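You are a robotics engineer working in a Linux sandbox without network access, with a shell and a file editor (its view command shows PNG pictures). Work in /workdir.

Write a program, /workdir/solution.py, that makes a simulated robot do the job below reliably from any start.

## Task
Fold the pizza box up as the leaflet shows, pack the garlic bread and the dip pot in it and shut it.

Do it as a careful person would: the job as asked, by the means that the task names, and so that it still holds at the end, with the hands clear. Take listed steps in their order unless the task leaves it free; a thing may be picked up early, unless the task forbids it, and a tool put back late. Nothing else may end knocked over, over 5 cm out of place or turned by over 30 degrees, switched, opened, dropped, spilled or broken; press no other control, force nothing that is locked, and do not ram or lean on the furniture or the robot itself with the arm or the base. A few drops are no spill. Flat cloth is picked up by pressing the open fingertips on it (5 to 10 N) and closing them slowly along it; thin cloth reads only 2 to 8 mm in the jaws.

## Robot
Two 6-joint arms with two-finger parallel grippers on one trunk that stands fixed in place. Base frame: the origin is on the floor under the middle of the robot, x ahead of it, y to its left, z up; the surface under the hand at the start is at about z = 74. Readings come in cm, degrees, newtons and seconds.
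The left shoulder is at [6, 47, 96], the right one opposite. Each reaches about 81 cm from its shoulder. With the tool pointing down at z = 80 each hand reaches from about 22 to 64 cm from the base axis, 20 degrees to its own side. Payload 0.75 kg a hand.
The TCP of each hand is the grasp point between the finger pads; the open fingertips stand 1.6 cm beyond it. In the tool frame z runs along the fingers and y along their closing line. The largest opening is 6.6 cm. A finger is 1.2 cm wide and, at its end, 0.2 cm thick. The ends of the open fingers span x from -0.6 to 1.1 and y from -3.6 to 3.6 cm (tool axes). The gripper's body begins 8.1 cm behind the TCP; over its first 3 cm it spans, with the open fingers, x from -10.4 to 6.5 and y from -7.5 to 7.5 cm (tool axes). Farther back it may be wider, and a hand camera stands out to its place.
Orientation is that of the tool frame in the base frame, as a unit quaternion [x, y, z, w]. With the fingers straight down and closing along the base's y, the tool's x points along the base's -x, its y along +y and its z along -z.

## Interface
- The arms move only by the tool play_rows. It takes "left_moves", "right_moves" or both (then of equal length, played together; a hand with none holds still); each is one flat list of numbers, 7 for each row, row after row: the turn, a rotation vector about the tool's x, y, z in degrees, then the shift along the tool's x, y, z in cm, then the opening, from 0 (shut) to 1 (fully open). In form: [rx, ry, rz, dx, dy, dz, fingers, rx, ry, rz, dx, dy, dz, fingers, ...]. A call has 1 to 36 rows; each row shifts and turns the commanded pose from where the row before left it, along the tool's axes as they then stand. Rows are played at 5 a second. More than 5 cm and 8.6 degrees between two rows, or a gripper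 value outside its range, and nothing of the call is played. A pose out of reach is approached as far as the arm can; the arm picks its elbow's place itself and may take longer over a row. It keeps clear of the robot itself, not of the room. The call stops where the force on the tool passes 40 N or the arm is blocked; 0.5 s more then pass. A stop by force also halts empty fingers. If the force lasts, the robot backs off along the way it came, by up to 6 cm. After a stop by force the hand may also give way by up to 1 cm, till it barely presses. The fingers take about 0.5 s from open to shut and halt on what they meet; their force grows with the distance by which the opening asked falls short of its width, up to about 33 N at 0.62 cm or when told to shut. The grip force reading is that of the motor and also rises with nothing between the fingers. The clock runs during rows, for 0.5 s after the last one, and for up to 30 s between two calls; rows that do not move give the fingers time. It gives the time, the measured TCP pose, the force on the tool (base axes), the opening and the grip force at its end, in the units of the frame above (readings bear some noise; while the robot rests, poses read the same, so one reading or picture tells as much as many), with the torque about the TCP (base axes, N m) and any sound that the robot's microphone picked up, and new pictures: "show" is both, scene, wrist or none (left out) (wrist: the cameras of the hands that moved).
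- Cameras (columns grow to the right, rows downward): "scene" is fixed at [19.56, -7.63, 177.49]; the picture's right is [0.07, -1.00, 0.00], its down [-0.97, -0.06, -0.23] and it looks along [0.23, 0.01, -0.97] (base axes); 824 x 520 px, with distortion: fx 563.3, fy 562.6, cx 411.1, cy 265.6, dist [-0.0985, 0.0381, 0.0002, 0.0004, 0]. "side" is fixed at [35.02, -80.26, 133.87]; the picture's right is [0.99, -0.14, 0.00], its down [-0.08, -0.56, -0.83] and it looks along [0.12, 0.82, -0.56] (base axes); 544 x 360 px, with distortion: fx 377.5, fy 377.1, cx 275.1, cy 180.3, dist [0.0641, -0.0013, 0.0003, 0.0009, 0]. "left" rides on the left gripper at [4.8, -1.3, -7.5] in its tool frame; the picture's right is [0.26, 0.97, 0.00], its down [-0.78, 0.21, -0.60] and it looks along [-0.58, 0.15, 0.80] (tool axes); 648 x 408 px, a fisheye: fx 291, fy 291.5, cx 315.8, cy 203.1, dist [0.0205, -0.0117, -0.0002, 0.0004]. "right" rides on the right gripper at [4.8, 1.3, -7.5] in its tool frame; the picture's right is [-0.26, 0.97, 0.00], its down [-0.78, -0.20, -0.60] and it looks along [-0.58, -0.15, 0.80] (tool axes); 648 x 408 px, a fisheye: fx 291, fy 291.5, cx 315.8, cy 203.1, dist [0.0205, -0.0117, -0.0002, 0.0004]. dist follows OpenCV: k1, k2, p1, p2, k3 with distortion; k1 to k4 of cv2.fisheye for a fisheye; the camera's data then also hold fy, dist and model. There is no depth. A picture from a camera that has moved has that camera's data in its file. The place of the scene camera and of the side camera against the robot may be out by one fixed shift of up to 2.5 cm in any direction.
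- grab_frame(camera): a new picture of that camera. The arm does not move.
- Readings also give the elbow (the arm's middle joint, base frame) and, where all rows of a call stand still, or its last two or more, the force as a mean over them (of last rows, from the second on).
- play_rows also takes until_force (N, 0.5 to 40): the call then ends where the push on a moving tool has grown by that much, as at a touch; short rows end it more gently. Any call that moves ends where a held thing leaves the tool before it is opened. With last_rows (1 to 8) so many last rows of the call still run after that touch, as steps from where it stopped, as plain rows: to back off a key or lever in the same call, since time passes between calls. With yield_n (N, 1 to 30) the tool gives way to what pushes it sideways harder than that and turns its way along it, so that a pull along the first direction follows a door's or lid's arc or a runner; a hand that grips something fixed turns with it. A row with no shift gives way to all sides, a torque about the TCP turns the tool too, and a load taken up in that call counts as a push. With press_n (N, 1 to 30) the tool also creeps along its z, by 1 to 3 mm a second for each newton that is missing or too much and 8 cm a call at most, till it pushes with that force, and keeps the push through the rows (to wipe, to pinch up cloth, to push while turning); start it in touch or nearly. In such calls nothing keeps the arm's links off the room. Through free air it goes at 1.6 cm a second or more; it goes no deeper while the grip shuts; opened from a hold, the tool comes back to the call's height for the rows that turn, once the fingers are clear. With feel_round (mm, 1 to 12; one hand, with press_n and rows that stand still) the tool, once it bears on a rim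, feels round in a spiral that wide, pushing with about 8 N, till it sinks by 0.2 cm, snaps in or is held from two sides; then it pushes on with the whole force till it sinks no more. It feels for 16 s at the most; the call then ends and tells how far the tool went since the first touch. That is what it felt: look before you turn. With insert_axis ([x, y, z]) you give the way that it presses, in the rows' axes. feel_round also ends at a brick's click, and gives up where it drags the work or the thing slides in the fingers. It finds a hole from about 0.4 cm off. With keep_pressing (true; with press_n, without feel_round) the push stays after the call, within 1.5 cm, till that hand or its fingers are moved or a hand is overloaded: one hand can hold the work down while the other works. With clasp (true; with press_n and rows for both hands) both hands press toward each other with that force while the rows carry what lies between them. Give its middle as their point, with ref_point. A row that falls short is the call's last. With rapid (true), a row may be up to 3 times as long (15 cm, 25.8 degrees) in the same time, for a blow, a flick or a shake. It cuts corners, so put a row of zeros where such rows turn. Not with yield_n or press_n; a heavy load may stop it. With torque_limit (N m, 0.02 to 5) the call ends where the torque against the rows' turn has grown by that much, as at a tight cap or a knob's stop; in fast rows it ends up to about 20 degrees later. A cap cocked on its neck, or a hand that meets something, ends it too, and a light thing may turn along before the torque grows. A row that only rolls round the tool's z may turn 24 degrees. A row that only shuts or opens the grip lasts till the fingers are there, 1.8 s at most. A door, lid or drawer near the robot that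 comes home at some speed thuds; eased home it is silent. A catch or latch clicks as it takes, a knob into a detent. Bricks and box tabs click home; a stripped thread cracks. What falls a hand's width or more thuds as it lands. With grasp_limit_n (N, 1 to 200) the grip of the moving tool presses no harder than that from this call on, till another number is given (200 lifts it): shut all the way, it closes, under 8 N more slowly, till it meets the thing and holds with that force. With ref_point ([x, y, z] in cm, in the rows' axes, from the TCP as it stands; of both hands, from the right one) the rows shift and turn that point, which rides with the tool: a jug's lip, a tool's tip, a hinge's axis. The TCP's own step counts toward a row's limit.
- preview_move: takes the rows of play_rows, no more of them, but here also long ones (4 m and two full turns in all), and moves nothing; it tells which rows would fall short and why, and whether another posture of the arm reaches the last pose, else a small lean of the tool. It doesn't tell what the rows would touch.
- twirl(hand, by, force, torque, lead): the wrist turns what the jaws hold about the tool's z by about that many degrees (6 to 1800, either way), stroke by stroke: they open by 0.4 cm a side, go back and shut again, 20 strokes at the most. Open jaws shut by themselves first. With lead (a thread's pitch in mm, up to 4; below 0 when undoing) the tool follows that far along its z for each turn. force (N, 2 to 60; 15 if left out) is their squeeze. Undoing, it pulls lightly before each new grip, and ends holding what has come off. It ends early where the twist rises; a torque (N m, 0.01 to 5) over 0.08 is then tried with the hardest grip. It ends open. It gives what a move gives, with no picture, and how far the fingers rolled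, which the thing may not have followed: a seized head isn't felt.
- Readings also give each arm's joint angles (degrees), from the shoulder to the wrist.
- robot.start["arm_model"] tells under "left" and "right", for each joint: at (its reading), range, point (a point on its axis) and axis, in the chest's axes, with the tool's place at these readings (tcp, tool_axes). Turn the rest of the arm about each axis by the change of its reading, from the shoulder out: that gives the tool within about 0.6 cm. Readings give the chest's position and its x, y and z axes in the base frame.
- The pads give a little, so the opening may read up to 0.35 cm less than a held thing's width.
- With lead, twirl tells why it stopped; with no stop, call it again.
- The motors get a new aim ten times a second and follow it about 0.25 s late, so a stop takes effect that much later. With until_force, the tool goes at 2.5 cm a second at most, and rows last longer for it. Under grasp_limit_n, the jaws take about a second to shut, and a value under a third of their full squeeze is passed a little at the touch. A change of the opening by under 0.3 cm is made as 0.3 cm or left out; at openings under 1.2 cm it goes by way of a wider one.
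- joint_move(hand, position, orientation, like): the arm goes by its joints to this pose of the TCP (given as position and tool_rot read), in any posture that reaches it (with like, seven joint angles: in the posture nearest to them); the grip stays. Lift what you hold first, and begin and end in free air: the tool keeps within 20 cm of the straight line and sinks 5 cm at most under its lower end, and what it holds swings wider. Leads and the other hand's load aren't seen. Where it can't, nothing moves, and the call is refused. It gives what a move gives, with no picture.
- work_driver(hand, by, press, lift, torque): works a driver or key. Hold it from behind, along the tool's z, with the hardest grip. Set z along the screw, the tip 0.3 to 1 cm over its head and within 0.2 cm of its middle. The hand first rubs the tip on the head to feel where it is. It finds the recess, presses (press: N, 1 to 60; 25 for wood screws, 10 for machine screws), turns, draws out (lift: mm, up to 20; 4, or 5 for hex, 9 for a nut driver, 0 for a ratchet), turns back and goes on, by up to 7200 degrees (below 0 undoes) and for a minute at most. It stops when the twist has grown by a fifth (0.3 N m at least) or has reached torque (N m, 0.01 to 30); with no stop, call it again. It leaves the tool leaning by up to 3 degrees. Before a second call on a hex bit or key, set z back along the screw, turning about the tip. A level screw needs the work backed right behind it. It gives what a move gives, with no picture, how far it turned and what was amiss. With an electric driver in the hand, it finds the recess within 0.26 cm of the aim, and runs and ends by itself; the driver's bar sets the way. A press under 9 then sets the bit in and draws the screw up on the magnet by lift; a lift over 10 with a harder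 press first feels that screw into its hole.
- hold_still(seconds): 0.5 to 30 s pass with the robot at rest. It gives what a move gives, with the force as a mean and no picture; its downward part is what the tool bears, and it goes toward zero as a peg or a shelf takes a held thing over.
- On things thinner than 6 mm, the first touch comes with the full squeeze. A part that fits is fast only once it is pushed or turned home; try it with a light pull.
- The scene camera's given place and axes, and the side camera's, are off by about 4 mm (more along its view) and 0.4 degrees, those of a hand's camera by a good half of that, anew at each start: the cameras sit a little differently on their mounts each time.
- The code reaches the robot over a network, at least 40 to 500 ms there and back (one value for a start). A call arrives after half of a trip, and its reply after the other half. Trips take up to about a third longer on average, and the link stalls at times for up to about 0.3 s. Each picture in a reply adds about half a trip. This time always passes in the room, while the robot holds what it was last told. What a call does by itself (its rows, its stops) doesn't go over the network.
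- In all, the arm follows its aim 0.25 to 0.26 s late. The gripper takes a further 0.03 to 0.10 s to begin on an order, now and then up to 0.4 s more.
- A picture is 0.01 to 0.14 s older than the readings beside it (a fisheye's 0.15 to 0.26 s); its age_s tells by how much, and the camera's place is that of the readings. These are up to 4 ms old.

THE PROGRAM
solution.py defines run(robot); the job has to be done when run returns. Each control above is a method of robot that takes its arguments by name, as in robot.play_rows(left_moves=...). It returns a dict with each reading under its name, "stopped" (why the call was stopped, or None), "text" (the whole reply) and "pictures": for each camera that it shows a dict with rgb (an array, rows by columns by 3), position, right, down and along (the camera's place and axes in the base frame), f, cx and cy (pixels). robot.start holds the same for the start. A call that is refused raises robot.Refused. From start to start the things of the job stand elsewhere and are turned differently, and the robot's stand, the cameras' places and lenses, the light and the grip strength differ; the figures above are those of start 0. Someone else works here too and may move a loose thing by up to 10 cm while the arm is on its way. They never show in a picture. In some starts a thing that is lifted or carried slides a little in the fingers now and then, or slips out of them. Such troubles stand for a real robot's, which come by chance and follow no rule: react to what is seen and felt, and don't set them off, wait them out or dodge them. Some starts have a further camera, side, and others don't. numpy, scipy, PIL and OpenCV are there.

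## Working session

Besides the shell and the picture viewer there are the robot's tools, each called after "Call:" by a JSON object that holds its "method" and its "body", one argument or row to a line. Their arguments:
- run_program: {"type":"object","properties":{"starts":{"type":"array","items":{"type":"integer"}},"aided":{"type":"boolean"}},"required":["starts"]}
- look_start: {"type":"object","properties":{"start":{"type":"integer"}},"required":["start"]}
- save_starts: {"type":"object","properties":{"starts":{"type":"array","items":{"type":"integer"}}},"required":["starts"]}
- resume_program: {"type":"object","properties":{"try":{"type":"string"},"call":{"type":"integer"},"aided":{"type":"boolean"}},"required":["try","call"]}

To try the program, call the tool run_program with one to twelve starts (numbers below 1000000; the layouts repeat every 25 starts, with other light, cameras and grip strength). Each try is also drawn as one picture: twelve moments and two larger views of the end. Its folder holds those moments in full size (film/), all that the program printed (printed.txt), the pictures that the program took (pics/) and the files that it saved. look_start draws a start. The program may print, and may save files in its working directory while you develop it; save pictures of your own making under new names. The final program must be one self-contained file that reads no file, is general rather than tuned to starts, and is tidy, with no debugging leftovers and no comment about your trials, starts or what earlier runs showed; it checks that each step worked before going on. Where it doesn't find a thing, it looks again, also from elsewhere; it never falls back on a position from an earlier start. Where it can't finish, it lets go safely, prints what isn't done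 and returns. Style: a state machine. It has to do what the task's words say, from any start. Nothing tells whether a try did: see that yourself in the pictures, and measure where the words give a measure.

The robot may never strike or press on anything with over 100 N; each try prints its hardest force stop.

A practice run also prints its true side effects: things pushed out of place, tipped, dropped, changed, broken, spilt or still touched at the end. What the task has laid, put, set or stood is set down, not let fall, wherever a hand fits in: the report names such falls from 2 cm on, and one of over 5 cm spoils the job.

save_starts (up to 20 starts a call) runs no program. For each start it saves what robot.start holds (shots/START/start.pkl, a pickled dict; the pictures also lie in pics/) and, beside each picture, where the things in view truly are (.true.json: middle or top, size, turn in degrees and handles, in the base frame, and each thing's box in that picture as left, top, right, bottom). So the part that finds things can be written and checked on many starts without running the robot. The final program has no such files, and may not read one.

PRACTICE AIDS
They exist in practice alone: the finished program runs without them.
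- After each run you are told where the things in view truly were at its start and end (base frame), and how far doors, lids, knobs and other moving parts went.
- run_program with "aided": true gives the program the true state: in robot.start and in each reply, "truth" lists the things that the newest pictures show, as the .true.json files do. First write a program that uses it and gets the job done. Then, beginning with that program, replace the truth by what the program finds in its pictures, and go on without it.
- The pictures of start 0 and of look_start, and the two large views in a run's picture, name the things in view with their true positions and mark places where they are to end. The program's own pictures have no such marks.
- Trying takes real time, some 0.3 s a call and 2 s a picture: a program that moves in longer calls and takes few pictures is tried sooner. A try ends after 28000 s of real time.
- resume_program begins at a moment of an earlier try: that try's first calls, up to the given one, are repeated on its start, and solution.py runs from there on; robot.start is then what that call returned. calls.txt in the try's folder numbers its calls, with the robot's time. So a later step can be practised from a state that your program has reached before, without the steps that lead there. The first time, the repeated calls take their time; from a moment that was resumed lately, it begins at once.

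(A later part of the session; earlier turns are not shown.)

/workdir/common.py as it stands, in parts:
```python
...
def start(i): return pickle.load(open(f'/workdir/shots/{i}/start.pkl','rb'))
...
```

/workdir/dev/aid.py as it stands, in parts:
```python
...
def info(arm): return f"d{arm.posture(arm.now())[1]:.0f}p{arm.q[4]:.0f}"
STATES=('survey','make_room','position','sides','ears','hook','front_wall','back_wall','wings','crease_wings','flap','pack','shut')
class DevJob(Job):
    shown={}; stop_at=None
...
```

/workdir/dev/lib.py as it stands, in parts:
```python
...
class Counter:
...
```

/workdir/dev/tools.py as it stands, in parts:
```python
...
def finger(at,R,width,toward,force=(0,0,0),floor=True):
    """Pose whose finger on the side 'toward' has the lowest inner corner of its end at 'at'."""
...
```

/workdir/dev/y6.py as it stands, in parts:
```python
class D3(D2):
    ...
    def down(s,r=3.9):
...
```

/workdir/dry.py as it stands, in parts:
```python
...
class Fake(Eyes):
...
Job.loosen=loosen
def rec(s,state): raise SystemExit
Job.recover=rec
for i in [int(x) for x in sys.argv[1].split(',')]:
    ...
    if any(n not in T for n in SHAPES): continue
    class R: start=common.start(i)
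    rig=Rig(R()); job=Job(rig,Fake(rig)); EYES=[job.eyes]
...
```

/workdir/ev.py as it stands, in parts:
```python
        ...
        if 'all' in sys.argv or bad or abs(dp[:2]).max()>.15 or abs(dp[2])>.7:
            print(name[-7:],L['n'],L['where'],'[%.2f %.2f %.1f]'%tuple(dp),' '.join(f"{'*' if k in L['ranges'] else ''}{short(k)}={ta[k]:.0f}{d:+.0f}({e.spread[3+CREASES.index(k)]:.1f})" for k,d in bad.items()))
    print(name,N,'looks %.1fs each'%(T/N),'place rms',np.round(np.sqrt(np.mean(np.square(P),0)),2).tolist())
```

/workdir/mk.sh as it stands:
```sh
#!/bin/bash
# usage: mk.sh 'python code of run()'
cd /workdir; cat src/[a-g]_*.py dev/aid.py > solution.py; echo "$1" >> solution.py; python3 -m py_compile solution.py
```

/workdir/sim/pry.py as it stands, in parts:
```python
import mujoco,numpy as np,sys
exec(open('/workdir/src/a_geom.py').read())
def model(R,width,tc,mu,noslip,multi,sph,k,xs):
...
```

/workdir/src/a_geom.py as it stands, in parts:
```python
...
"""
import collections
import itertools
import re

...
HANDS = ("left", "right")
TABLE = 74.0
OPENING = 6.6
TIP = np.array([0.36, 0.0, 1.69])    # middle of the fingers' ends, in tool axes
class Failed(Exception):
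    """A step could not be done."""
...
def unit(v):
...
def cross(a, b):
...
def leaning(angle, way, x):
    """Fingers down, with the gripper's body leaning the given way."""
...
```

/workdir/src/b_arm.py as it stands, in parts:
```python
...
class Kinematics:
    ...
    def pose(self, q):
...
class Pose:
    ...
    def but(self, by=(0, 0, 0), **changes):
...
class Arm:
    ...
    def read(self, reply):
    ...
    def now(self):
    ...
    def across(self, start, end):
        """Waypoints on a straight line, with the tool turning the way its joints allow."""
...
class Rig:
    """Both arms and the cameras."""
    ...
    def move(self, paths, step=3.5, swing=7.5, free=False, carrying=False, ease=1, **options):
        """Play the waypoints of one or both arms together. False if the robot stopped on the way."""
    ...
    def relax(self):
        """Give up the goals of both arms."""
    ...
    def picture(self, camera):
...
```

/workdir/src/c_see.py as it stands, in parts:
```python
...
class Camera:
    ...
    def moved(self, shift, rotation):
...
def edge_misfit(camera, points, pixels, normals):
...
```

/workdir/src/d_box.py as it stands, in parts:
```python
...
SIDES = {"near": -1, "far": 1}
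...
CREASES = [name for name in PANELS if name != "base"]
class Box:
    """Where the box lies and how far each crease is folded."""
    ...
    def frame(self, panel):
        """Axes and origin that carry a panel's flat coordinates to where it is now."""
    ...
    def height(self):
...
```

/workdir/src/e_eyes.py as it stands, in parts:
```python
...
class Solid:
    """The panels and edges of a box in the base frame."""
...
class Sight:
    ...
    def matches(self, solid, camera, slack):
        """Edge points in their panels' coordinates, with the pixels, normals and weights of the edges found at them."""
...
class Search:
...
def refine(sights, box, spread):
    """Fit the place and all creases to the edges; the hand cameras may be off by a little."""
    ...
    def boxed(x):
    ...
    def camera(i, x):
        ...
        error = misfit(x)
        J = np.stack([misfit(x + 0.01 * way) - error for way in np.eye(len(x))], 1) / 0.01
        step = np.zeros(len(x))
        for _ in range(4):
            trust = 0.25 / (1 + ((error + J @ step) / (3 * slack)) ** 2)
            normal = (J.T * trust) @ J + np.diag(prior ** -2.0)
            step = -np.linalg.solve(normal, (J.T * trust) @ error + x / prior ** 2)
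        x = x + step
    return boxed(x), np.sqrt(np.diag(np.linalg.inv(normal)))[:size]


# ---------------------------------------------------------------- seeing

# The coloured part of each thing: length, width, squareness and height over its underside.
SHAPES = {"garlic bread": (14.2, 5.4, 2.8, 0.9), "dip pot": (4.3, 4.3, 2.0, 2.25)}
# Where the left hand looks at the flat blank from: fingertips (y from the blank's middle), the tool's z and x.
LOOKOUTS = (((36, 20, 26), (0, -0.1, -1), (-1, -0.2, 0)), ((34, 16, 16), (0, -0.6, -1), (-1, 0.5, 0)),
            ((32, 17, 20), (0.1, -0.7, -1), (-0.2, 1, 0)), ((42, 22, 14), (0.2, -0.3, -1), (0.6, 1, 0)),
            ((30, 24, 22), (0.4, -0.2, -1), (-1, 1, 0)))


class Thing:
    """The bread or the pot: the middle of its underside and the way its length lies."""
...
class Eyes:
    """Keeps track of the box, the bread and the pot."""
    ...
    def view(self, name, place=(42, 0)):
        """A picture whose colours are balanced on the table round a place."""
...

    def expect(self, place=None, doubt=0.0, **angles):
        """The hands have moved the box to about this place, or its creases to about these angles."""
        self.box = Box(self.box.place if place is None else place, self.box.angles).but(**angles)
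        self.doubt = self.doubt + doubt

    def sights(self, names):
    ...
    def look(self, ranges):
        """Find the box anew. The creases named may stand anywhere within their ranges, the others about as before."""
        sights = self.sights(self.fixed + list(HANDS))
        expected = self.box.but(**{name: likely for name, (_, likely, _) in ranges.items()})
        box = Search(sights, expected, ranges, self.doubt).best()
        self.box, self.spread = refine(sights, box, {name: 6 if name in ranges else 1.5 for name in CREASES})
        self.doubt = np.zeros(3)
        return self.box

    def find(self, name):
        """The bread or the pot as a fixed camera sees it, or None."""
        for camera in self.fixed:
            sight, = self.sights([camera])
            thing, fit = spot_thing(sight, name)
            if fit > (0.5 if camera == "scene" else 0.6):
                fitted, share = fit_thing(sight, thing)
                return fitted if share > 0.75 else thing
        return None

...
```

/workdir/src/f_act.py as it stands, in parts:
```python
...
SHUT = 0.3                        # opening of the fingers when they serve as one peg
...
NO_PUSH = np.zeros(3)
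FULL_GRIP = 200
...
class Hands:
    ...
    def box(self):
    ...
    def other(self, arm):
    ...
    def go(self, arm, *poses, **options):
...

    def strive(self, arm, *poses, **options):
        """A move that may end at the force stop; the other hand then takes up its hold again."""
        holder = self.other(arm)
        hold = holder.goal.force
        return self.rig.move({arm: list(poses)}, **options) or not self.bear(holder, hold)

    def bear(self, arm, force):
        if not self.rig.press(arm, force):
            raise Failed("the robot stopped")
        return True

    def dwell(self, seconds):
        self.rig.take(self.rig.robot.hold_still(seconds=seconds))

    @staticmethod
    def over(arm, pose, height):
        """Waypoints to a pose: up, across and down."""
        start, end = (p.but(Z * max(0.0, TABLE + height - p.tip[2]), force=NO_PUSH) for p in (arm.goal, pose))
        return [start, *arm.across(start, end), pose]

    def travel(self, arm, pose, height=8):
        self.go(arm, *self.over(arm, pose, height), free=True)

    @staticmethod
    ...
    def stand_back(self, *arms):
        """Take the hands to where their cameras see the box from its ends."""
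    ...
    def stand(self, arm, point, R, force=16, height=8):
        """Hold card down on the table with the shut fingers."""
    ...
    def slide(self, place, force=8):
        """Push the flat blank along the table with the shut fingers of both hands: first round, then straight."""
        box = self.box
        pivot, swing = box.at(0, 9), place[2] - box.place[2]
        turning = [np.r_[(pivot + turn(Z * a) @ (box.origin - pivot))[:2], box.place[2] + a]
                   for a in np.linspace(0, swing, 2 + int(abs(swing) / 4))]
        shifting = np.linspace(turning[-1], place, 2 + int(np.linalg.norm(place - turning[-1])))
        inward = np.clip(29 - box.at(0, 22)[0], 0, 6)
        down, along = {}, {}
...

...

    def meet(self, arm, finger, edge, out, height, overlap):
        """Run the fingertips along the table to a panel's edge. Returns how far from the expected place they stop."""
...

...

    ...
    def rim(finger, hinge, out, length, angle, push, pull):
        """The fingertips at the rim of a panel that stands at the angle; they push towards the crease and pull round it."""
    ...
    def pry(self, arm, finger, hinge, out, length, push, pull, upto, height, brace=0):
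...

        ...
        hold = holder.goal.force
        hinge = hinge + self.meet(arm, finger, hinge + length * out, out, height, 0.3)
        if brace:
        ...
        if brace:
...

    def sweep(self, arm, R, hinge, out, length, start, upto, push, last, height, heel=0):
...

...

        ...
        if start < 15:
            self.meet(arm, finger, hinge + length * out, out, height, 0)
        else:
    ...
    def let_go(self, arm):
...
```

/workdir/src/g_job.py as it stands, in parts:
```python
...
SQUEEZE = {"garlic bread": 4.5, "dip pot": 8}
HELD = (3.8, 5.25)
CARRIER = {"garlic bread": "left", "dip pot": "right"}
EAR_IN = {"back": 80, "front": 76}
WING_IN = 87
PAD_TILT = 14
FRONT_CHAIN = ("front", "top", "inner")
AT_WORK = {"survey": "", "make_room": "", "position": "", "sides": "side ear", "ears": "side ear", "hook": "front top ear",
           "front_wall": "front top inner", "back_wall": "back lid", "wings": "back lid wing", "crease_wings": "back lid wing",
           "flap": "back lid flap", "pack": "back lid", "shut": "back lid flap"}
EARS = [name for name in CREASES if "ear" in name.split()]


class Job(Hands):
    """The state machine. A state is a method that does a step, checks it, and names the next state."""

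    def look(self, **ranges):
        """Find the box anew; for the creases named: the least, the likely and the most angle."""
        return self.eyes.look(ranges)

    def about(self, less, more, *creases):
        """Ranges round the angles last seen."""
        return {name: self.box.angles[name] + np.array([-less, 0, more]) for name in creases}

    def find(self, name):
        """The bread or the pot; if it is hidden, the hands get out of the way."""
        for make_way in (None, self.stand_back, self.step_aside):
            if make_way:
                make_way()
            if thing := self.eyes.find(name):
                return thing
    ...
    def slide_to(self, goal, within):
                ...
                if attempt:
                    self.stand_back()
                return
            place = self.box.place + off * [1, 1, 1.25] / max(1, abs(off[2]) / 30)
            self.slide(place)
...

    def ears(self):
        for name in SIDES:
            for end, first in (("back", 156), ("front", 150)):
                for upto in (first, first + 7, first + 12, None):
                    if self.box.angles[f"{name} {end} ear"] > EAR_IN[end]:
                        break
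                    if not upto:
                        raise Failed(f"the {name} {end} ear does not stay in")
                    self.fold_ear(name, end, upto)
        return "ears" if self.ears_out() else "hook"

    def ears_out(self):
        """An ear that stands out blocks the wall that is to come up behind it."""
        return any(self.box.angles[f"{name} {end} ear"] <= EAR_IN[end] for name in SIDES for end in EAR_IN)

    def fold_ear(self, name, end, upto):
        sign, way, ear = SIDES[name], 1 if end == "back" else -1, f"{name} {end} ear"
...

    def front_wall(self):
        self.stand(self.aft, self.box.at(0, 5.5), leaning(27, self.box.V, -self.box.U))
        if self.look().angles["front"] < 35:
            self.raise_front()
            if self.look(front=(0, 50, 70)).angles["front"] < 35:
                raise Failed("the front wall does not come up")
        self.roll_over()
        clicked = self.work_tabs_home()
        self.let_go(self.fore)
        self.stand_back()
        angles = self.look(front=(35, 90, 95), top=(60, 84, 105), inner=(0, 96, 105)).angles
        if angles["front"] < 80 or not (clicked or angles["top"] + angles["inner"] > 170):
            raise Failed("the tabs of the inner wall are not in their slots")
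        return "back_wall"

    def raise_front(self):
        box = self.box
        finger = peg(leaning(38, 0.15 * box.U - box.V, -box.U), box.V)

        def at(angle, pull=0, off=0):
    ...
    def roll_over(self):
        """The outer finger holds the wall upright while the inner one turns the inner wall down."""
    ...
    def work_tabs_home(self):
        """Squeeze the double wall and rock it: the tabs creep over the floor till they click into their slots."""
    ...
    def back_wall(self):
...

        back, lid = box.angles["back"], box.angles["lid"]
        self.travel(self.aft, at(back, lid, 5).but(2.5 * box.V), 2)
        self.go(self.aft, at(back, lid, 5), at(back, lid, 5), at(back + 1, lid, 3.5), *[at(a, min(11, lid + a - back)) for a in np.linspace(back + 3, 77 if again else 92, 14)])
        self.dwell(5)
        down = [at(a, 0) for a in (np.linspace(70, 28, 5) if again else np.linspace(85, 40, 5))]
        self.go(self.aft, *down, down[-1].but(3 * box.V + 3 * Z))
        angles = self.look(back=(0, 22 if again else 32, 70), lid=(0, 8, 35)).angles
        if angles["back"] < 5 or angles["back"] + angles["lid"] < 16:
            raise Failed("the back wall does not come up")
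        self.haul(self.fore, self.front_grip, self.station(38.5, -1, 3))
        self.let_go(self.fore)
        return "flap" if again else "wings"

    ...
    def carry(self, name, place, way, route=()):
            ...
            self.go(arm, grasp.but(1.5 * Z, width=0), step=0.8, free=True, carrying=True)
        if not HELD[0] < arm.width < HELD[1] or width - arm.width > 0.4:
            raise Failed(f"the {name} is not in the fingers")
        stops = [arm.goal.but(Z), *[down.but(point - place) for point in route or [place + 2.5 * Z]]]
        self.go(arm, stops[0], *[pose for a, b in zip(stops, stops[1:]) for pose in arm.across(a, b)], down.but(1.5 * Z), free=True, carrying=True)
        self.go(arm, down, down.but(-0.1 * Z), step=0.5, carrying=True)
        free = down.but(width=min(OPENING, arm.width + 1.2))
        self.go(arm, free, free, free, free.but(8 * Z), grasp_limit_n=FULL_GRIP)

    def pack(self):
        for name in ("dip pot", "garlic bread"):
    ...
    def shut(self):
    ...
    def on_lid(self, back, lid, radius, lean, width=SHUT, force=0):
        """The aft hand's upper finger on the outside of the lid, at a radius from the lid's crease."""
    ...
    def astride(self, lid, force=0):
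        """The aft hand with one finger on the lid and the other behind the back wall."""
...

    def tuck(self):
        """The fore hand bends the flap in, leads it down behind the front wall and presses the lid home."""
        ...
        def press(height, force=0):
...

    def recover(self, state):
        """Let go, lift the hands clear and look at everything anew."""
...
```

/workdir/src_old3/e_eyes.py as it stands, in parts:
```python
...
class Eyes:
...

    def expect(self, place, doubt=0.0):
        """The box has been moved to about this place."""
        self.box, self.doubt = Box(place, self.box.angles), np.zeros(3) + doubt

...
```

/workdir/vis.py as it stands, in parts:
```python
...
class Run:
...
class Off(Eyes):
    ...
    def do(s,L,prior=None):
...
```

```bash
cd /workdir && python3 - <<'E'
p='src/e_eyes.py'; s=open(p).read()
s=s.replace('''    return boxed(x), np.sqrt(np.diag(np.linalg.inv(normal)))[:size]
''','''    return boxed(x), np.sqrt(np.diag(np.linalg.inv(normal)))[:size]


def locate(sight, box):
    """The shift and turn of a camera that lay the box's edges on those in its picture."""
    solid, x = Solid(box), np.zeros(6)
    for slack in (0.7, 0.4, 0.2):
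        if found := sight.matches(solid, sight.camera.moved(x[:3], x[3:]), slack):
            panel, local, pixels, normals, weight = found
            points = np.einsum("nij,nj->ni", solid.R[panel], local) + solid.t[panel]
            x = least_squares(lambda x: np.r_[weight * edge_misfit(sight.camera.moved(x[:3], x[3:]), points, pixels, normals), x],
                              x, loss="cauchy", f_scale=3 * slack, max_nfev=10).x
    return x[:3], x[3:]
''')
s=s.replace('''    def find(self, name):
        """The bread or the pot as a fixed''','''    def stray(self, arm):
        """How far the fingertips are from where the joints put them, as the hand's camera sees it on the box."""
        sight, = self.sights([arm.name])
        shift, rotation = locate(sight, self.box)
        return shift + np.radians(cross(rotation, arm.now().tip - sight.camera.position))

    def find(self, name):
        """The bread or the pot as a fixed''')
open(p,'w').write(s)
E
cat > st.py <<'E'
import os; os.environ['OMP_NUM_THREADS']=os.environ['OPENBLAS_NUM_THREADS']='1'
exec(open('vis.py').read()); cv2.setNumThreads(1); np.set_printoptions(precision=2)
for name in sys.argv[1].split(','):
    r=Run(name); e=Off(r)
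    for L in r.looks:
        if L['kind']!='look' or L['where'] not in sys.argv[2].split(','): continue
        b=e.do(L); row=[]
        for s in e.sights(HANDS):
            a=s.view.arm; p,R=a.kin.pose(s.view.q+a.offset); tip=p+R@TIP; sh,ro=locate(s,b)
            row.append(f"{a.name[0]} at{np.round(b.local(tip),0).astype(int)} {(sh+np.radians(cross(ro,tip-s.camera.position)))@b.axes} r{np.linalg.norm(ro):.1f}")
        print(name[-2:],L['n'],L['where'],*row,sep='  ')
E
python3 st.py 113_start13,113_start14,113_start11 loosen,fold_side | awk 'NR%2==0' | cut -c1-150
```

```text
13  138  fold_side  l at[0 2 0] [ 0.05 -0.01 -0.09] r0.5  r at[16  1  3] [-0.01  0.07  0.07] r0.3
13  154  fold_side  l at[0 2 0] [-0.4   0.27 -0.04] r0.4  r at[16  1  3] [ 0.04 -0.27  0.22] r0.3
13  174  fold_side  l at[-22  31  14] [-0.03  0.02 -0.4 ] r0.3  r at[0 3 1] [-0.26 -0.18  0.26] r0.4
13  194  fold_side  l at[-16   4   3] [ 0.07 -0.19 -0.01] r0.2  r at[0 3 1] [-0.27 -0.4   0.28] r0.4
13  213  fold_side  l at[-21  32  14] [ 0.01  0.09 -0.36] r0.3  r at[ -7 -18  14] [ 0.02 -0.01 -0.02] r0.3
13  233  fold_side  l at[-21  33  14] [ 0.01  0.06 -0.36] r0.3  r at[ -7 -17  14] [ 0.01  0.01 -0.01] r0.3
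13  253  fold_side  l at[-21  33  14] [ 0.01  0.08 -0.33] r0.3  r at[ -6 -17  14] [0.04 0.   0.01] r0.3
13  280  fold_side  l at[-22  32  14] [ 0.03  0.07 -0.35] r0.3  r at[ -6 -17  14] [0.03 0.01 0.01] r0.3
13  300  fold_side  l at[-22  32  14] [ 0.04  0.08 -0.35] r0.3  r at[ -6 -17  14] [ 0.03 -0.   -0.01] r0.3
13  320  fold_side  l at[-22  33  14] [ 0.02  0.1  -0.35] r0.3  r at[ -6 -16  14] [ 0.02 -0.02  0.01] r0.3
13  356  fold_side  l at[-22  31  14] [ 0.03  0.08 -0.31] r0.3  r at[ -6 -18  14] [0.06 0.01 0.02] r0.3
13  376  fold_side  l at[-22  32  14] [ 0.04  0.07 -0.34] r0.3  r at[ -6 -17  14] [ 0.06 -0.01  0.03] r0.4
13  396  fold_side  l at[-22  33  14] [ 0.01  0.08 -0.28] r0.3  r at[ -5 -17  14] [ 0.06 -0.01  0.02] r0.3
13  423  fold_side  l at[-22  31  14] [ 0.05  0.09 -0.34] r0.4  r at[ -6 -18  14] [0.06 0.02 0.02] r0.3
13  443  fold_side  l at[-22  32  14] [ 0.04  0.09 -0.35] r0.3  r at[ -5 -17  14] [ 0.06 -0.    0.  ] r0.4
13  463  fold_side  l at[-22  32  14] [ 0.    0.08 -0.25] r0.3  r at[ -5 -17  14] [0.06 0.02 0.08] r0.3
13  565  loosen  l at[0 0 0] [ 0.14 -0.14 -0.14] r0.5  r at[  0 -20   7] [0.08 0.09 0.32] r1.4
13  652  loosen  l at[-7 24 14] [-0.04  0.16 -0.26] r0.5  r at[0 2 0] [-0.21 -0.28  0.5 ] r0.7
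13  671  loosen  l at[ 0 37 15] [-0.05  0.3  -0.35] r0.6  r at[0 2 0] [-0.11 -0.45  0.38] r0.7
13  687  loosen  l at[ 0 37 15] [-0.1   0.24 -0.21] r0.4  r at[0 2 0] [-0.1  -0.49  0.35] r0.7
13  703  loosen  l at[ 0 37 15] [-0.07  0.28 -0.25] r0.6  r at[0 2 0] [-0.08 -0.5   0.34] r0.7
13  722  loosen  l at[ 0 37 15] [-0.11  0.26 -0.29] r0.6  r at[0 2 0] [-0.14 -0.47  0.34] r0.6
13  749  loosen  l at[ 0 37 15] [-0.06  0.33 -0.3 ] r0.6  r at[0 2 0] [-0.09 -0.45  0.35] r0.7
13  768  loosen  l at[ 0 37 15] [-0.02  0.35 -0.53] r0.7  r at[0 2 0] [-0.03 -0.46  0.33] r0.8
13  787  loosen  l at[ 0 37 15] [-0.14  0.31 -0.34] r0.5  r at[0 2 0] [-0.06 -0.34  0.43] r0.8
13  803  loosen  l at[ 0 37 15] [ 0.    0.33 -0.39] r0.7  r at[0 2 0] [-0.07 -0.4   0.31] r0.7
13  827  loosen  l at[-7 24 14] [-0.05  0.16 -0.33] r0.4  r at[0 2 0] [-0.13 -0.26  0.31] r0.4
13  955  loosen  l at[-8 25 14] [ 0.    0.16 -0.29] r0.4  r at[0 1 0] [ 0.02 -0.05  0.1 ] r0.8
14  88  fold_side  l at[16  1  4] [-0.02 -0.08 -0.  ] r0.1  r at[0 2 1] [-0.15 -0.08  0.05] r0.2
14  104  fold_side  l at[16  1  3] [ 0.02 -0.09 -0.03] r0.1  r at[0 2 0] [-1.09  0.66  0.12] r0.3
14  124  fold_side  l at[0 3 1] [-0.03 -0.09 -0.06] r0.3  r at[-22  30  14] [0.02 0.07 0.01] r0.2
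14  144  fold_side  l at[0 3 1] [-0.02 -0.02  0.01] r0.3  r at[-16   4   3] [-0.05 -0.08  0.11] r0.2
14  244  loosen  l at[ -8 -26  14] [-0.03  0.17  0.24] r0.4  r at[0 0 0] [-0.04  0.01  0.09] r0.6
14  326  loosen  l at[0 2 1] [-0.21 -0.08 -0.06] r0.5  r at[-8 24 14] [0.04 0.1  0.12] r0.3
14  458  loosen  l at[0 2 1] [-0.06 -0.   -0.02] r0.2  r at[-8 25 14] [0.34 0.35 0.04] r1.1
11  96  fold_side  l at[16  1  3] [ 0.05 -0.04  0.24] r0.1  r at[0 1 1] [ 0.17 -0.1  -0.08] r0.4
11  113  fold_side  l at[ -7 -19  14] [0.05 0.01 0.09] r0.3  r at[-22  31  14] [ 0.08  0.03 -0.05] r0.2
11  134  fold_side  l at[0 3 0] [-0.03  0.08  0.32] r0.5  r at[-16   4   3] [ 0.03 -0.02 -0.11] r0.2
11  154  fold_side  l at[0 3 0] [0.   0.15 0.24] r0.4  r at[-16   4   3] [ 0.03 -0.04 -0.06] r0.2
11  190  fold_side  l at[0 3 0] [0.01 0.07 0.21] r0.3  r at[-16   4   3] [ 0.02  0.01 -0.11] r0.3
11  290  loosen  l at[ -8 -26  14] [0.08 0.05 0.51] r1.0  r at[0 0 0] [ 0.09 -0.03 -0.02] r0.4
11  375  loosen  l at[0 2 0] [0.02 0.17 0.41] r0.6  r at[-7 24 14] [ 0.05 -0.04 -0.02] r0.4
11  391  loosen  l at[0 2 0] [0.08 0.14 0.26] r0.4  r at[ 0 37 15] [ 0.12  0.15 -0.13] r0.6
```

```bash
cd /workdir && python3 - <<'E'
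p='src/f_act.py'; s=open(p).read()
a=s.index('    def meet(self'); b=s.index('    @staticmethod\n    def rim(')
s=s[:a]+'''    def meet(self, arm, finger, edge, out, height, push=7):
        """Feel along the table for a panel's edge. Returns how far from the expected place the fingertips stop."""
        def at(reach, level, force=NO_PUSH):
            return finger(edge + reach * out + level * Z, force)

        def felt():
            return np.array([out, Z]) @ (arm.now().tip - at(0, 0).tip)

        self.travel(arm, at(0.8, 0.6), height)
        self.strive(arm, at(0.8, 0), at(0.8, -0.2, -2.5 * Z), step=0.35)
        reach, floor = felt()
        level = floor = np.clip(floor, -0.3, 0.2)
        for _ in range(5):
            before = reach
            self.strive(arm, at(reach - 0.1, level, -3 * Z - push * out), ease=3)
            reach, rise = felt() - [0, floor]
            level -= np.clip(rise - 0.03, 0, 0.12)
            if (before - reach < 0.17 and reach < 0.45) or reach < -0.8:
                break
        return np.clip(reach, -0.8, 0.45) * out + floor * Z

'''+s[b:]
s=s.replace("hinge + length * out, out, height, 0.3)","hinge + length * out, out, height)").replace("hinge + length * out, out, height, 0)","hinge + length * out, out, height, 5)")
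open(p,'w').write(s)
E
./mk.sh 'def run(robot):
    j=load(robot,"113_start13","back_wall"); j.tries=[]; box=j.box; arm=j.aft
    j.stand(j.fore, box.at(0, 2), leaning(25, -box.V, -box.U), 14)
    box=j.look(); out=box.V; edge=box.at(0,37.02); F=lambda:np.linalg.norm(j.rig.robot.last[arm.name+"_contact_force"])
    def trial(name,finger,push,ease):
        res=[]
        for k in range(5):
            u=(k%2)*2-1; box=j.look(); out=box.V; edge=box.at(0,37.02)
            def at(reach,level,force=NO_PUSH): return finger(edge+u*box.U+reach*out+level*Z,force)
            E=lambda:np.round((arm.now().tip-at(0,0).tip)@box.axes,2)[1:]
            try:
                n=j.rig.robot.n; m=j.meet(arm,finger,edge+u*box.U,out,2 if res else 5); n=j.rig.robot.n-n; e1=E(); f1=F(); r,floor=m@out,m[2]
                ok=j.strive(arm,*[at(r,floor,s*(-2*Z-push*out)) for s in(.7,1)]); f2=F()
                if ease: j.strive(arm,at(r,floor+.4,-push*out),ease=ease)
                j.strive(arm,at(r,floor+1,-push*out+.5*Z),at(r-.05,floor+2,-push*out+Z),step=1.25)
                b=true_box(j.eyes); h=b.on("flap",[0,37.02,0])[2]-TABLE
                j.strive(arm,at(r,.8,-push*out),at(r+1.5,1))
                res.append("[%d %.1f %.2f F%.0f,%.0f%s h%.1f]"%(n,e1[0],e1[1]-floor,f1,f2,"" if ok else "!",h))
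            except Failed as e: res.append(str(e)[:20])
        print(name,*res)
    trial("A",pad(leaning(14,out,-box.U),-out,3.2),8,0)
    trial("As",pad(leaning(14,out,-box.U),-out,3.2),8,8)
    trial("B",pad(leaning(8,out,-box.U),-out,5),8,0)
    trial("D",peg(leaning(15,box.U,out),-out),8,0)
    trial("I",peg(leaning(0,out,-box.U),-out),8,0)
'
```

```text
(no output)
```

Call:
{"method": "resume_program", "body": {
  "try": "runs/113_start13",
  "call": 645,
  "aided": true
}}

```text
start 13: the program ran to its end; ended at 1335 s after 317 calls; force stops 0; side effects: pizza box is still touched; picture: runs/119_start13/film.png
truly, at the start (base frame, cm): pizza box middle [40.4, -11.9, 74.1], turned 42.0 degrees; garlic bread middle [50.4, 32.1, 75.2], turned -12.0 degrees; pizza box inside top [40.3, -11.8, 74.3], turned 42.0 degrees; dip pot middle [24.2, -30.6, 75.1], turned 35.0 degrees; pizza box left side middle [31.8, -19.7, 74.1], turned to 0.0 degrees (shut 90.0, open 0.0); pizza box left front ear middle [40.1, -28.8, 74.1], turned to -0.0 degrees (shut 90.0, open 0.0); pizza box lid middle [24.5, 5.6, 74.1], turned to 0.0 degrees (shut 90.0, open 0.0); pizza box front wall middle [48.6, -20.9, 74.1], turned to -0.0 degrees (shut 90.0, open 0.0); pizza box wall top middle [50.4, -23.0, 74.1], turned to -0.0 degrees (shut 90.0, open 0.0); pizza box back wall middle [32.3, -3.0, 74.1], turned to -0.0 degrees (shut 90.0, open 0.0); pizza box left back ear middle [23.7, -10.8, 74.1], turned to 0.0 degrees (shut 90.0, open 0.0); pizza box right lid wing middle [32.1, 13.0, 74.1], turned to 0.0 degrees (shut 90.0, open 0.0); pizza box inner wall middle [52.3, -25.0, 74.1], turned to 0.0 degrees (shut 90.0, open 0.0); pizza box right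 back ear middle [40.9, 4.8, 74.1], turned to 0.0 degrees (shut 90.0, open 0.0); pizza box left lid wing middle [16.4, -1.3, 74.1], turned to 0.0 degrees (shut 90.0, open 0.0); pizza box lid flap middle [17.0, 13.9, 74.1], turned to 0.0 degrees (shut 90.0, open 0.0)
truly, at the end (base frame, cm): pizza box middle [34.9, 3.7, 74.1], turned -6.0 degrees; garlic bread middle [56.1, 49.9, 75.2], turned 0.0 degrees; pizza box inside top [34.9, 3.9, 74.3], turned -6.0 degrees; dip pot middle [56.8, -49.1, 75.1], turned -116.0 degrees; pizza box lid flap middle [38.6, 38.4, 74.2], turned to 1.2 degrees (shut 90.0, open 0.0); pizza box right side middle [44.0, 2.8, 76.6], turned to 91.0 degrees (shut 90.0, open 0.0); pizza box left side middle [25.8, 4.7, 76.6], turned to 88.8 degrees (shut 90.0, open 0.0); pizza box inner wall middle [34.0, -5.2, 76.7], turned to 97.4 degrees (shut 90.0, open 0.0); pizza box right back ear middle [42.3, 12.6, 76.5], turned to 84.8 degrees (shut 90.0, open 0.0); pizza box left back ear middle [29.5, 13.8, 76.7], turned to 86.8 degrees (shut 90.0, open 0.0); pizza box front wall middle [33.9, -5.9, 76.6], turned to 89.5 degrees (shut 90.0, open 0.0); pizza box back wall middle [36.2, 15.8, 74.2], turned to 0.0 degrees (shut 90.0, open 0.0); pizza box wall top middle [33.9, -5.6, 79.1], turned to 81.7 degrees (shut 90.0, open 0.0); pizza box lid middle [37.4, 27.3, 74.2], turned to -0.1 degrees (shut 90.0, open 0.0); pizza box left lid wing middle [26.9, 28.8, 74.2], turned to 0.1 degrees (shut 90.0, open 0.0); pizza box right lid wing middle [48.0, 26.5, 74.2], turned to 0.2 degrees (shut 90.0, open 0.0)
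truly, parts that move: pizza box left side turns from 90 (shut) to 0 (open) degrees: 0 at the start, 0 to 88.8 on the way, 88.8 at the end; pizza box left front ear turns from 90 (shut) to 0 (open) degrees: -0 at the start, -0 to -0 on the way, -0 at the end; pizza box lid turns from 90 (shut) to 0 (open) degrees: 0 at the start, -0.1 to 3.9 on the way, -0.1 at the end; pizza box front wall turns from 90 (shut) to 0 (open) degrees: -0 at the start, -0 to 89.5 on the way, 89.5 at the end; pizza box wall top turns from 90 (shut) to 0 (open) degrees: -0 at the start, -0 to 81.7 on the way, 81.7 at the end; pizza box back wall turns from 90 (shut) to 0 (open) degrees: -0 at the start, -0 to 1.8 on the way, 0 at the end; pizza box left back ear turns from 90 (shut) to 0 (open) degrees: 0 at the start, 0 to 86.9 on the way, 86.8 at the end; pizza box right lid wing turns from 90 (shut) to 0 (open) degrees: 0 at the start, 0 to 0.2 on the way, 0.2 at the end
  ? 652 run [0.0 0.2 0.1] ffe=90-8
  ? 656 trial [0.0 0.2 0.1] ffe=90-8
  ? 668 trial [0.0 0.0 0.2] ffe=90-8
  ? 680 trial [0.0 0.0 0.2] ffe=90-8
  ? 692 trial [0.1 0.0 0.3] ffe=90-8
  ? 704 trial [-0.0 0.0 0.0] ffe=90-8
A [5 -0.1 0.04 F26,12 h0.2] [5 -0.6 -0.01 F15,14 h2.4] [5 -0.5 0.08 F11,15 h2.0] [5 -0.5 0.06 F12,14 h2.4] [6 -0.6 -0.00 F16,13 h2.1]
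  ? 717 trial [0.1 0.1 0.3] ffe=90-8
  ? 731 trial [0.0 0.0 0.2] ffe=90-8
  ? 745 trial [0.0 0.1 0.2] ffe=90-8
  ? 759 trial [-0.0 0.1 0.2] ffe=90-8
  ? 772 trial [-0.0 0.1 0.1] ffe=90-8
As [6 -0.5 0.03 F9,13 h2.1] [6 -0.6 0.02 F19,13 h2.3] [6 -0.6 0.01 F11,11 h2.1] [5 -0.6 0.12 F12,14 h2.2] [6 -0.6 0.09 F11,12 h2.0]
  ? 786 trial [0.0 0.1 0.1] ffe=90-8
  ? 798 trial [0.0 0.1 0.2] ffe=90-8
  ? 810 trial [0.0 0.1 0.2] ffe=90-8
  ? 822 trial [0.0 0.1 0.2] ffe=90-8
  ? 834 trial [-0.0 0.1 0.2] ffe=90-8
B [5 -0.5 0.02 F18,15 h2.1] [5 -0.6 0.01 F19,16 h2.3] [5 -0.6 -0.03 F18,13 h2.1] [5 -0.6 0.02 F17,13 h2.3] [5 -0.6 0.04 F16,13 h2.1]
  ? 846 trial [-0.0 0.1 0.1] ffe=90-8
  ? 858 trial [-0.0 0.2 0.2] ffe=90-8
  ? 870 trial [-0.0 0.2 0.2] ffe=90-8
  ? 882 trial [-0.0 0.2 0.2] ffe=90-8
  ? 894 trial [-0.0 0.2 0.1] ffe=90-8
D [5 -0.4 0.01 F20,16 h2.2] [5 -0.5 0.08 F13,13 h2.4] [5 -0.5 0.12 F18,14 h0.2] [5 -0.5 0.06 F13,14 h0.2] [5 -0.5 -0.04 F20,16 h2.2]
  ? 906 trial [-0.0 0.3 0.1] ffe=90-8
  ? 918 trial [-0.0 0.2 0.1] ffe=90-8
  ? 930 trial [0.0 0.2 0.1] ffe=90-8
  ? 942 trial [-0.0 0.2 0.2] ffe=90-8
  ? 954 trial [0.0 0.1 0.3] ffe=90-8
I [5 -0.6 0.02 F21,13 h2.1] [5 -0.6 0.10 F22,12 h0.2] [5 -0.6 0.04 F20,17 h2.2] [5 -0.6 0.05 F24,14 h2.2] [5 -0.5 0.06 F15,13 h2.2]
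```

```bash
cd /workdir && python3 - <<'E'
def sub(p,old,new,count=1):
    s=open(p).read(); assert old in s,(p,old); open(p,'w').write(s.replace(old,new) if count==0 else s.replace(old,new,count))
def between(p,a,b,new):
    s=open(p).read(); i=s.index(a); j=s.index(b,i) if b else len(s); open(p,'w').write(s[:i]+new+s[j:])
import shutil; shutil.copy('src/e_eyes.py','src_old4/e_eyes_stray.py'); shutil.copy('src_old4/e_eyes.py','src/e_eyes.py')
e='src/e_eyes.py'
sub(e,'''    def expect(self, place=None, doubt=0.0, **angles):
        """The hands have moved the box to about this place, or its creases to about these angles."""
        self.box = Box(self.box.place if place is None else place, self.box.angles).but(**angles)
        self.doubt = self.doubt + doubt''','''    def expect(self, place, doubt=0.0):
        """The hands have moved the box to about this place."""
        self.box, self.doubt = Box(place, self.box.angles), self.doubt + doubt''')
sub(e,"self.box, self.spread = refine(","self.box = refine(")
sub(e,"    return boxed(x), np.sqrt(np.diag(np.linalg.inv(normal)))[:size]","    return boxed(x)")
sub('src/a_geom.py',"import collections\n","import collections\nimport contextlib\n")
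f='src/f_act.py'
between(f,'    def strive(','    def dwell(','''    def strive(self, arm, *poses, **options):
        """A move that may end at the force stop; the other hand then takes up its hold again."""
        holder = self.other(arm)
        hold = holder.goal.force
        if self.rig.move({arm: list(poses)}, **options):
            return True
        self.bear(holder, hold)
        return False

    def bear(self, arm, force):
        """Press on, and more lightly if the robot stops at that."""
        if not any(self.rig.press(arm, share * force) for share in (1, 0.8, 0.6)):
            raise Failed("the robot stopped")

''')
g='src/g_job.py'
between(g,'AT_WORK = ','\n\nclass Job','''EARS = [name for name in CREASES if "ear" in name.split()]
PATIENCE = 5    # setbacks that are borne in one state

# Each state: what it is to do, and the kinds of creases that may have moved if it fails.
STATES = {
    "survey": ("finding the blank", ()),
    "make_room": ("making room for the blank", ()),
    "position": ("sliding the blank into reach", ()),
    "sides": ("raising the sides", ("side", "ear")),
    "ears": ("turning the ears in", ("side", "ear")),
    "hook": ("creasing the top of the front wall", ("front", "top", "ear")),
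    "front_wall": ("locking the front wall", ("front", "top", "inner")),
    "back_wall": ("raising the back wall", ("back", "lid")),
    "wings": ("turning the wings in", ("back", "lid", "wing")),
    "crease_wings": ("creasing the wings", ("back", "lid", "wing")),
    "flap": ("turning the flap in", ("back", "lid", "flap")),
    "pack": ("packing the garlic bread and the dip pot", ("back", "lid")),
    "shut": ("shutting the lid", ("back", "lid", "flap")),
}
''')
sub(g,'''and names the next state."""

''','''and names the next state."""

    latched = False    # whether the front wall's tabs are home

''')
between(g,'    def ears(self):','    def fold_ear(','''    def ears(self):
        tries = collections.Counter()
        while loose := self.ears_out(0, *(["back"] if self.latched else EAR_IN)):
            name, end = loose[0]
            if tries[name, end] == 3:
                raise Failed(f"the {name} {end} ear does not stay in")
            self.fold_ear(name, end, EAR_TURN[end] + (0, 7, 12)[tries[name, end]])
            tries[name, end] += 1
        return "back_wall" if self.latched else "hook"

    def ears_out(self, by, *ends):
        """An ear that stands out blocks the wall that is to come up behind it."""
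        return [(name, end) for name in SIDES for end in ends if self.box.angles[f"{name} {end} ear"] < EAR_IN[end] - by]

''')
sub(g,'EAR_IN = {"back": 80, "front": 76}\n','EAR_TURN = {"back": 156, "front": 150}\nEAR_IN = {"back": 80, "front": 76}\n')
between(g,'    def front_wall(self):','    def raise_front(','''    def front_wall(self):
        if self.box.angles["front"] < 35 and self.ears_out(6, "front"):
            return "ears"
        self.stand(self.aft, self.box.at(0, 5.5), leaning(27, self.box.V, -self.box.U))
        if self.look().angles["front"] < 35:
            self.raise_front()
            if self.look(front=(0, 50, 70)).angles["front"] < 35:
                raise Failed("the front wall does not come up")
        self.roll_over()
        clicked = self.work_tabs_home()
        self.let_go(self.fore)
        self.stand_back()
        angles = self.look(front=(35, 90, 95), top=(60, 84, 105), inner=(0, 96, 105)).angles
        self.latched = angles["front"] > 72 if clicked else angles["front"] > 82 and angles["top"] + angles["inner"] > 170
        if not self.latched:
            raise Failed("the tabs of the inner wall are not in their slots")
        return "back_wall"

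''')
sub(g,'''        box = self.box
        again = min(''','''        box = self.box
        if box.angles["back"] < 10 and self.ears_out(5, "back"):
            return "ears"
        again = min(''')
sub(g,'''            raise Failed("the back wall does not come up")''','''            self.stand_back()
            self.eyes.look(self.about(40, 15, "near back ear", "far back ear"))
            raise Failed("the back wall does not come up")''')
between(g,'        stops = [arm.goal.but(Z)','        self.go(arm, down, down.but(-0.1','''        stops = [arm.goal.but(Z), *[down.but(point - place) for point in route or [place + 2.5 * Z]]]
        legs = [pose for a, b in zip(stops, stops[1:]) for pose in arm.across(a, b)]
        if not self.rig.move({arm: [stops[0], *legs, down.but(1.5 * Z)]}, free=True, carrying=True):
            if not self.grips(arm, name, width):
                raise Failed(f"the {name} has slipped out of the fingers")
            self.go(arm, *self.over(arm, down.but(1.5 * Z), stops[-1].tip[2] - TABLE), free=True, carrying=True)
''')
sub(g,'''        if not HELD[0] < arm.width < HELD[1] or width - arm.width > 0.4:
            raise Failed(f"the {name} is not in the fingers")
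''','''        if not HELD[0] < arm.width < HELD[1] or width - arm.width > 0.4:
            raise Failed(f"the {name} is not in the fingers")
''')
sub(g,'''    def pack(self):''','''    def grips(self, arm, name, width):
        """Whether the jaws, squeezing anew, still stand at about that width."""
        self.go(arm, *[arm.goal.but(width=0)] * 4, grasp_limit_n=SQUEEZE[name])
        return width - arm.width < 0.4

    def pack(self):''')
between(g,'        back, lid = box.angles["back"], box.angles["lid"]\n        under =','    def tuck(','''        back, lid = box.angles["back"], box.angles["lid"]
        steps = [(55, 5, 16, 48), (75, 14, 14, 45), (85, 25, 9, 45)]
        if back + lid < 50:
            steps = [(back, lid, 16.5, 50), (back + 10, lid, 16, 50), *steps]
        else:
            steps = [(back, lid, 10, 45), *[step for step in steps if step[0] + step[1] > back + lid]]
        behind = self.on_lid(*steps[0]).but(-1.6 * box.frame("lid")[0][:, 2])
        self.travel(aft, behind.but(5 * box.V + Z), box.height() + 4)
        self.go(aft, behind)
        self.go(aft, *[self.on_lid(*step) for step in steps[1:]], self.on_lid(90, 40, 5.5, 42, 4), self.astride(55), self.astride(68), step=1.2)

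''')
between(g,'    def recover(self',None,'''    def withdraw(self):
        """Let go and lift the hands clear, by whichever way is free."""
        self.rig.relax()
        for arm in self.rig.arms.values():
            width = arm.goal.width if arm.goal.width >= SHUT else min(OPENING, arm.width + 2.5)
            for way in (-arm.goal.R[:, 2], Z, unit(arm.shoulder - arm.goal.tip)):
                with contextlib.suppress(Failed):
                    pose = arm.goal.but(width=width)
                    self.go(arm, pose, pose, pose, pose.but(6 * way), grasp_limit_n=FULL_GRIP)
                    break

    def look_again(self, state):
        if self.box is not None and state != "survey":
            self.stand_back()
            self.eyes.look({name: (-50 if name in EARS else -3, angle, 110) for name, angle in self.box.angles.items()
                            if name.split()[-1] in STATES[state][1]})

    def run(self, state="survey"):
        setbacks, lost = collections.Counter(), False
        while state != "done" and setbacks[state] <= PATIENCE:
            try:
                if lost:
                    self.look_again(state)
                following, lost = getattr(self, state)(), False
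                setbacks[state] += following in STATES and list(STATES).index(following) < list(STATES).index(state)
                state = following
            except (Failed, self.rig.robot.Refused) as trouble:
                print(f"Setback in {STATES[state][0]}: {trouble}.")
                setbacks[state] += 1
                lost = True
                self.withdraw()
        if state == "done":
            print("The box is folded, packed and shut.")
        else:
            print("Not done: " + "; ".join(task for task, _ in list(STATES.values())[list(STATES).index(state):]) + ".")
''')
open('src/h_main.py','w').write('''

def run(robot):
    rig = Rig(robot)
    Job(rig, Eyes(rig)).run()
''')
sub('dev/aid.py',"STATES=('survey','make_room','position','sides','ears','hook','front_wall','back_wall','wings','crease_wings','flap','pack','shut')\n","")
sub('dry.py',"def rec(s,state): raise SystemExit\nJob.recover=rec","def rec(s): raise SystemExit\nJob.withdraw=rec")
sub('dry.py',"class R: start=common.start(i)","class R: start=common.start(i); Refused=KeyError")
sub('ev.py',"({e.spread[3+CREASES.index(k)]:.1f})","")
E
timeout 550 python3 dry.py 0,3,13,14 2>&1 | cut -c1-170 | head -70
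```

```text
START 0
   travel:87<haul:220<fold_ear:154 r d31-35 p15-44 r-26..150 dq8 gap27.5 xmin19 zmin79
   haul:221<fold_ear:154<h:39 r d35-35 p15-15 r140..140 dq0 gap28.7 xmin19 zmin79
   haul:222<fold_ear:154<h:39 r d35-36 p15-20 r124..140 dq5 gap28.4 xmin19 zmin79
   fork:243<h:39<fold_ear:163 l d46-51 p36-59 r-24..156 dq8 gap0.8 xmin25 zmin79
   fork:243<h:39<fold_ear:163 r d41-48 p45-54 r-3..165 dq6 gap0.8 xmin23 zmin79
   fork:243<h:39<fold_ear:163 l d48-56 p44-69 r-81..100 dq7 gap3.3 xmin33 zmin79
   fork:247<h:39<fold_ear:163 l d49-56 p48-68 r39..97 dq8 gap3.5 xmin33 zmin79
   travel:87<sweep:207<h:39 r d28-56 p39-64 r7..32 dq11 gap8.7 xmin31 zmin78
   carry:458<h:39<pack:478 l d48-56 p44-68 r-70..-3 dq6 gap8.1 xmin28 zmin79
   stand_back:106<pack:479 l d31-56 p55-79 r-32..-29 dq14 gap4.5 xmin99 zmin89
The box is folded, packed and shut.
START 3
   travel:87<haul:220<fold_ear:154 r d31-35 p15-44 r-26..150 dq8 gap27.5 xmin19 zmin79
   haul:221<fold_ear:154<h:39 r d35-35 p15-15 r140..140 dq0 gap28.7 xmin19 zmin79
   haul:222<fold_ear:154<h:39 r d35-36 p15-20 r124..140 dq5 gap28.4 xmin19 zmin79
   fork:243<h:39<fold_ear:163 l d46-51 p36-59 r-24..156 dq8 gap0.8 xmin25 zmin79
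   fork:243<h:39<fold_ear:163 r d41-48 p45-54 r-3..165 dq6 gap0.8 xmin23 zmin79
   fork:243<h:39<fold_ear:163 l d48-56 p44-69 r-81..100 dq7 gap3.3 xmin33 zmin79
   fork:247<h:39<fold_ear:163 l d49-56 p48-68 r39..97 dq8 gap3.5 xmin33 zmin79
   travel:87<sweep:207<h:39 r d28-56 p39-64 r7..32 dq11 gap8.7 xmin31 zmin78
   carry:458<h:39<pack:478 l d48-56 p44-68 r-70..-3 dq6 gap8.1 xmin28 zmin79
   stand_back:106<pack:479 l d31-56 p55-79 r-32..-29 dq14 gap4.5 xmin99 zmin89
The box is folded, packed and shut.
START 13
   step_aside:95<survey:57 l d31-58 p78-106 r-46..62 dq13 gap13.6 xmin99 zmin101
   travel:87<haul:220<fold_ear:154 r d31-35 p15-44 r-26..150 dq8 gap27.5 xmin19 zmin79
   haul:221<fold_ear:154<h:39 r d35-35 p15-15 r140..140 dq0 gap28.7 xmin19 zmin79
   haul:222<fold_ear:154<h:39 r d35-36 p15-20 r124..140 dq5 gap28.4 xmin19 zmin79
   fork:243<h:39<fold_ear:163 l d46-51 p36-59 r-24..156 dq8 gap0.8 xmin25 zmin79
   fork:243<h:39<fold_ear:163 r d41-48 p45-54 r-3..165 dq6 gap0.8 xmin23 zmin79
   fork:243<h:39<fold_ear:163 l d48-56 p44-69 r-81..100 dq7 gap3.3 xmin33 zmin79
   fork:247<h:39<fold_ear:163 l d49-56 p48-68 r39..97 dq8 gap3.5 xmin33 zmin79
   travel:87<sweep:207<h:39 r d28-56 p39-64 r7..32 dq11 gap8.7 xmin31 zmin78
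   carry:458<h:39<pack:478 l d48-56 p44-69 r-70..-3 dq6 gap8.1 xmin28 zmin79
   stand_back:106<pack:479 l d31-56 p55-79 r-32..-29 dq14 gap4.5 xmin99 zmin89
The box is folded, packed and shut.
START 14
   travel:87<haul:220<fold_ear:154 l d31-35 p15-44 r-26..150 dq8 gap27.5 xmin19 zmin79
   haul:221<fold_ear:154<h:39 l d35-35 p15-15 r140..140 dq0 gap28.7 xmin19 zmin79
   haul:222<fold_ear:154<h:39 l d35-36 p15-20 r124..140 dq5 gap28.4 xmin19 zmin79
   fork:243<h:39<fold_ear:163 r d46-51 p36-59 r-24..156 dq8 gap0.8 xmin25 zmin79
   fork:243<h:39<fold_ear:163 l d41-48 p45-54 r-3..165 dq6 gap0.8 xmin23 zmin79
   fork:243<h:39<fold_ear:163 r d48-56 p44-69 r-81..100 dq7 gap3.3 xmin33 zmin79
   fork:247<h:39<fold_ear:163 r d49-56 p48-68 r39..97 dq8 gap3.5 xmin33 zmin79
   travel:87<sweep:207<h:39 l d28-56 p39-64 r7..32 dq11 gap8.7 xmin31 zmin78
The box is folded, packed and shut.
```

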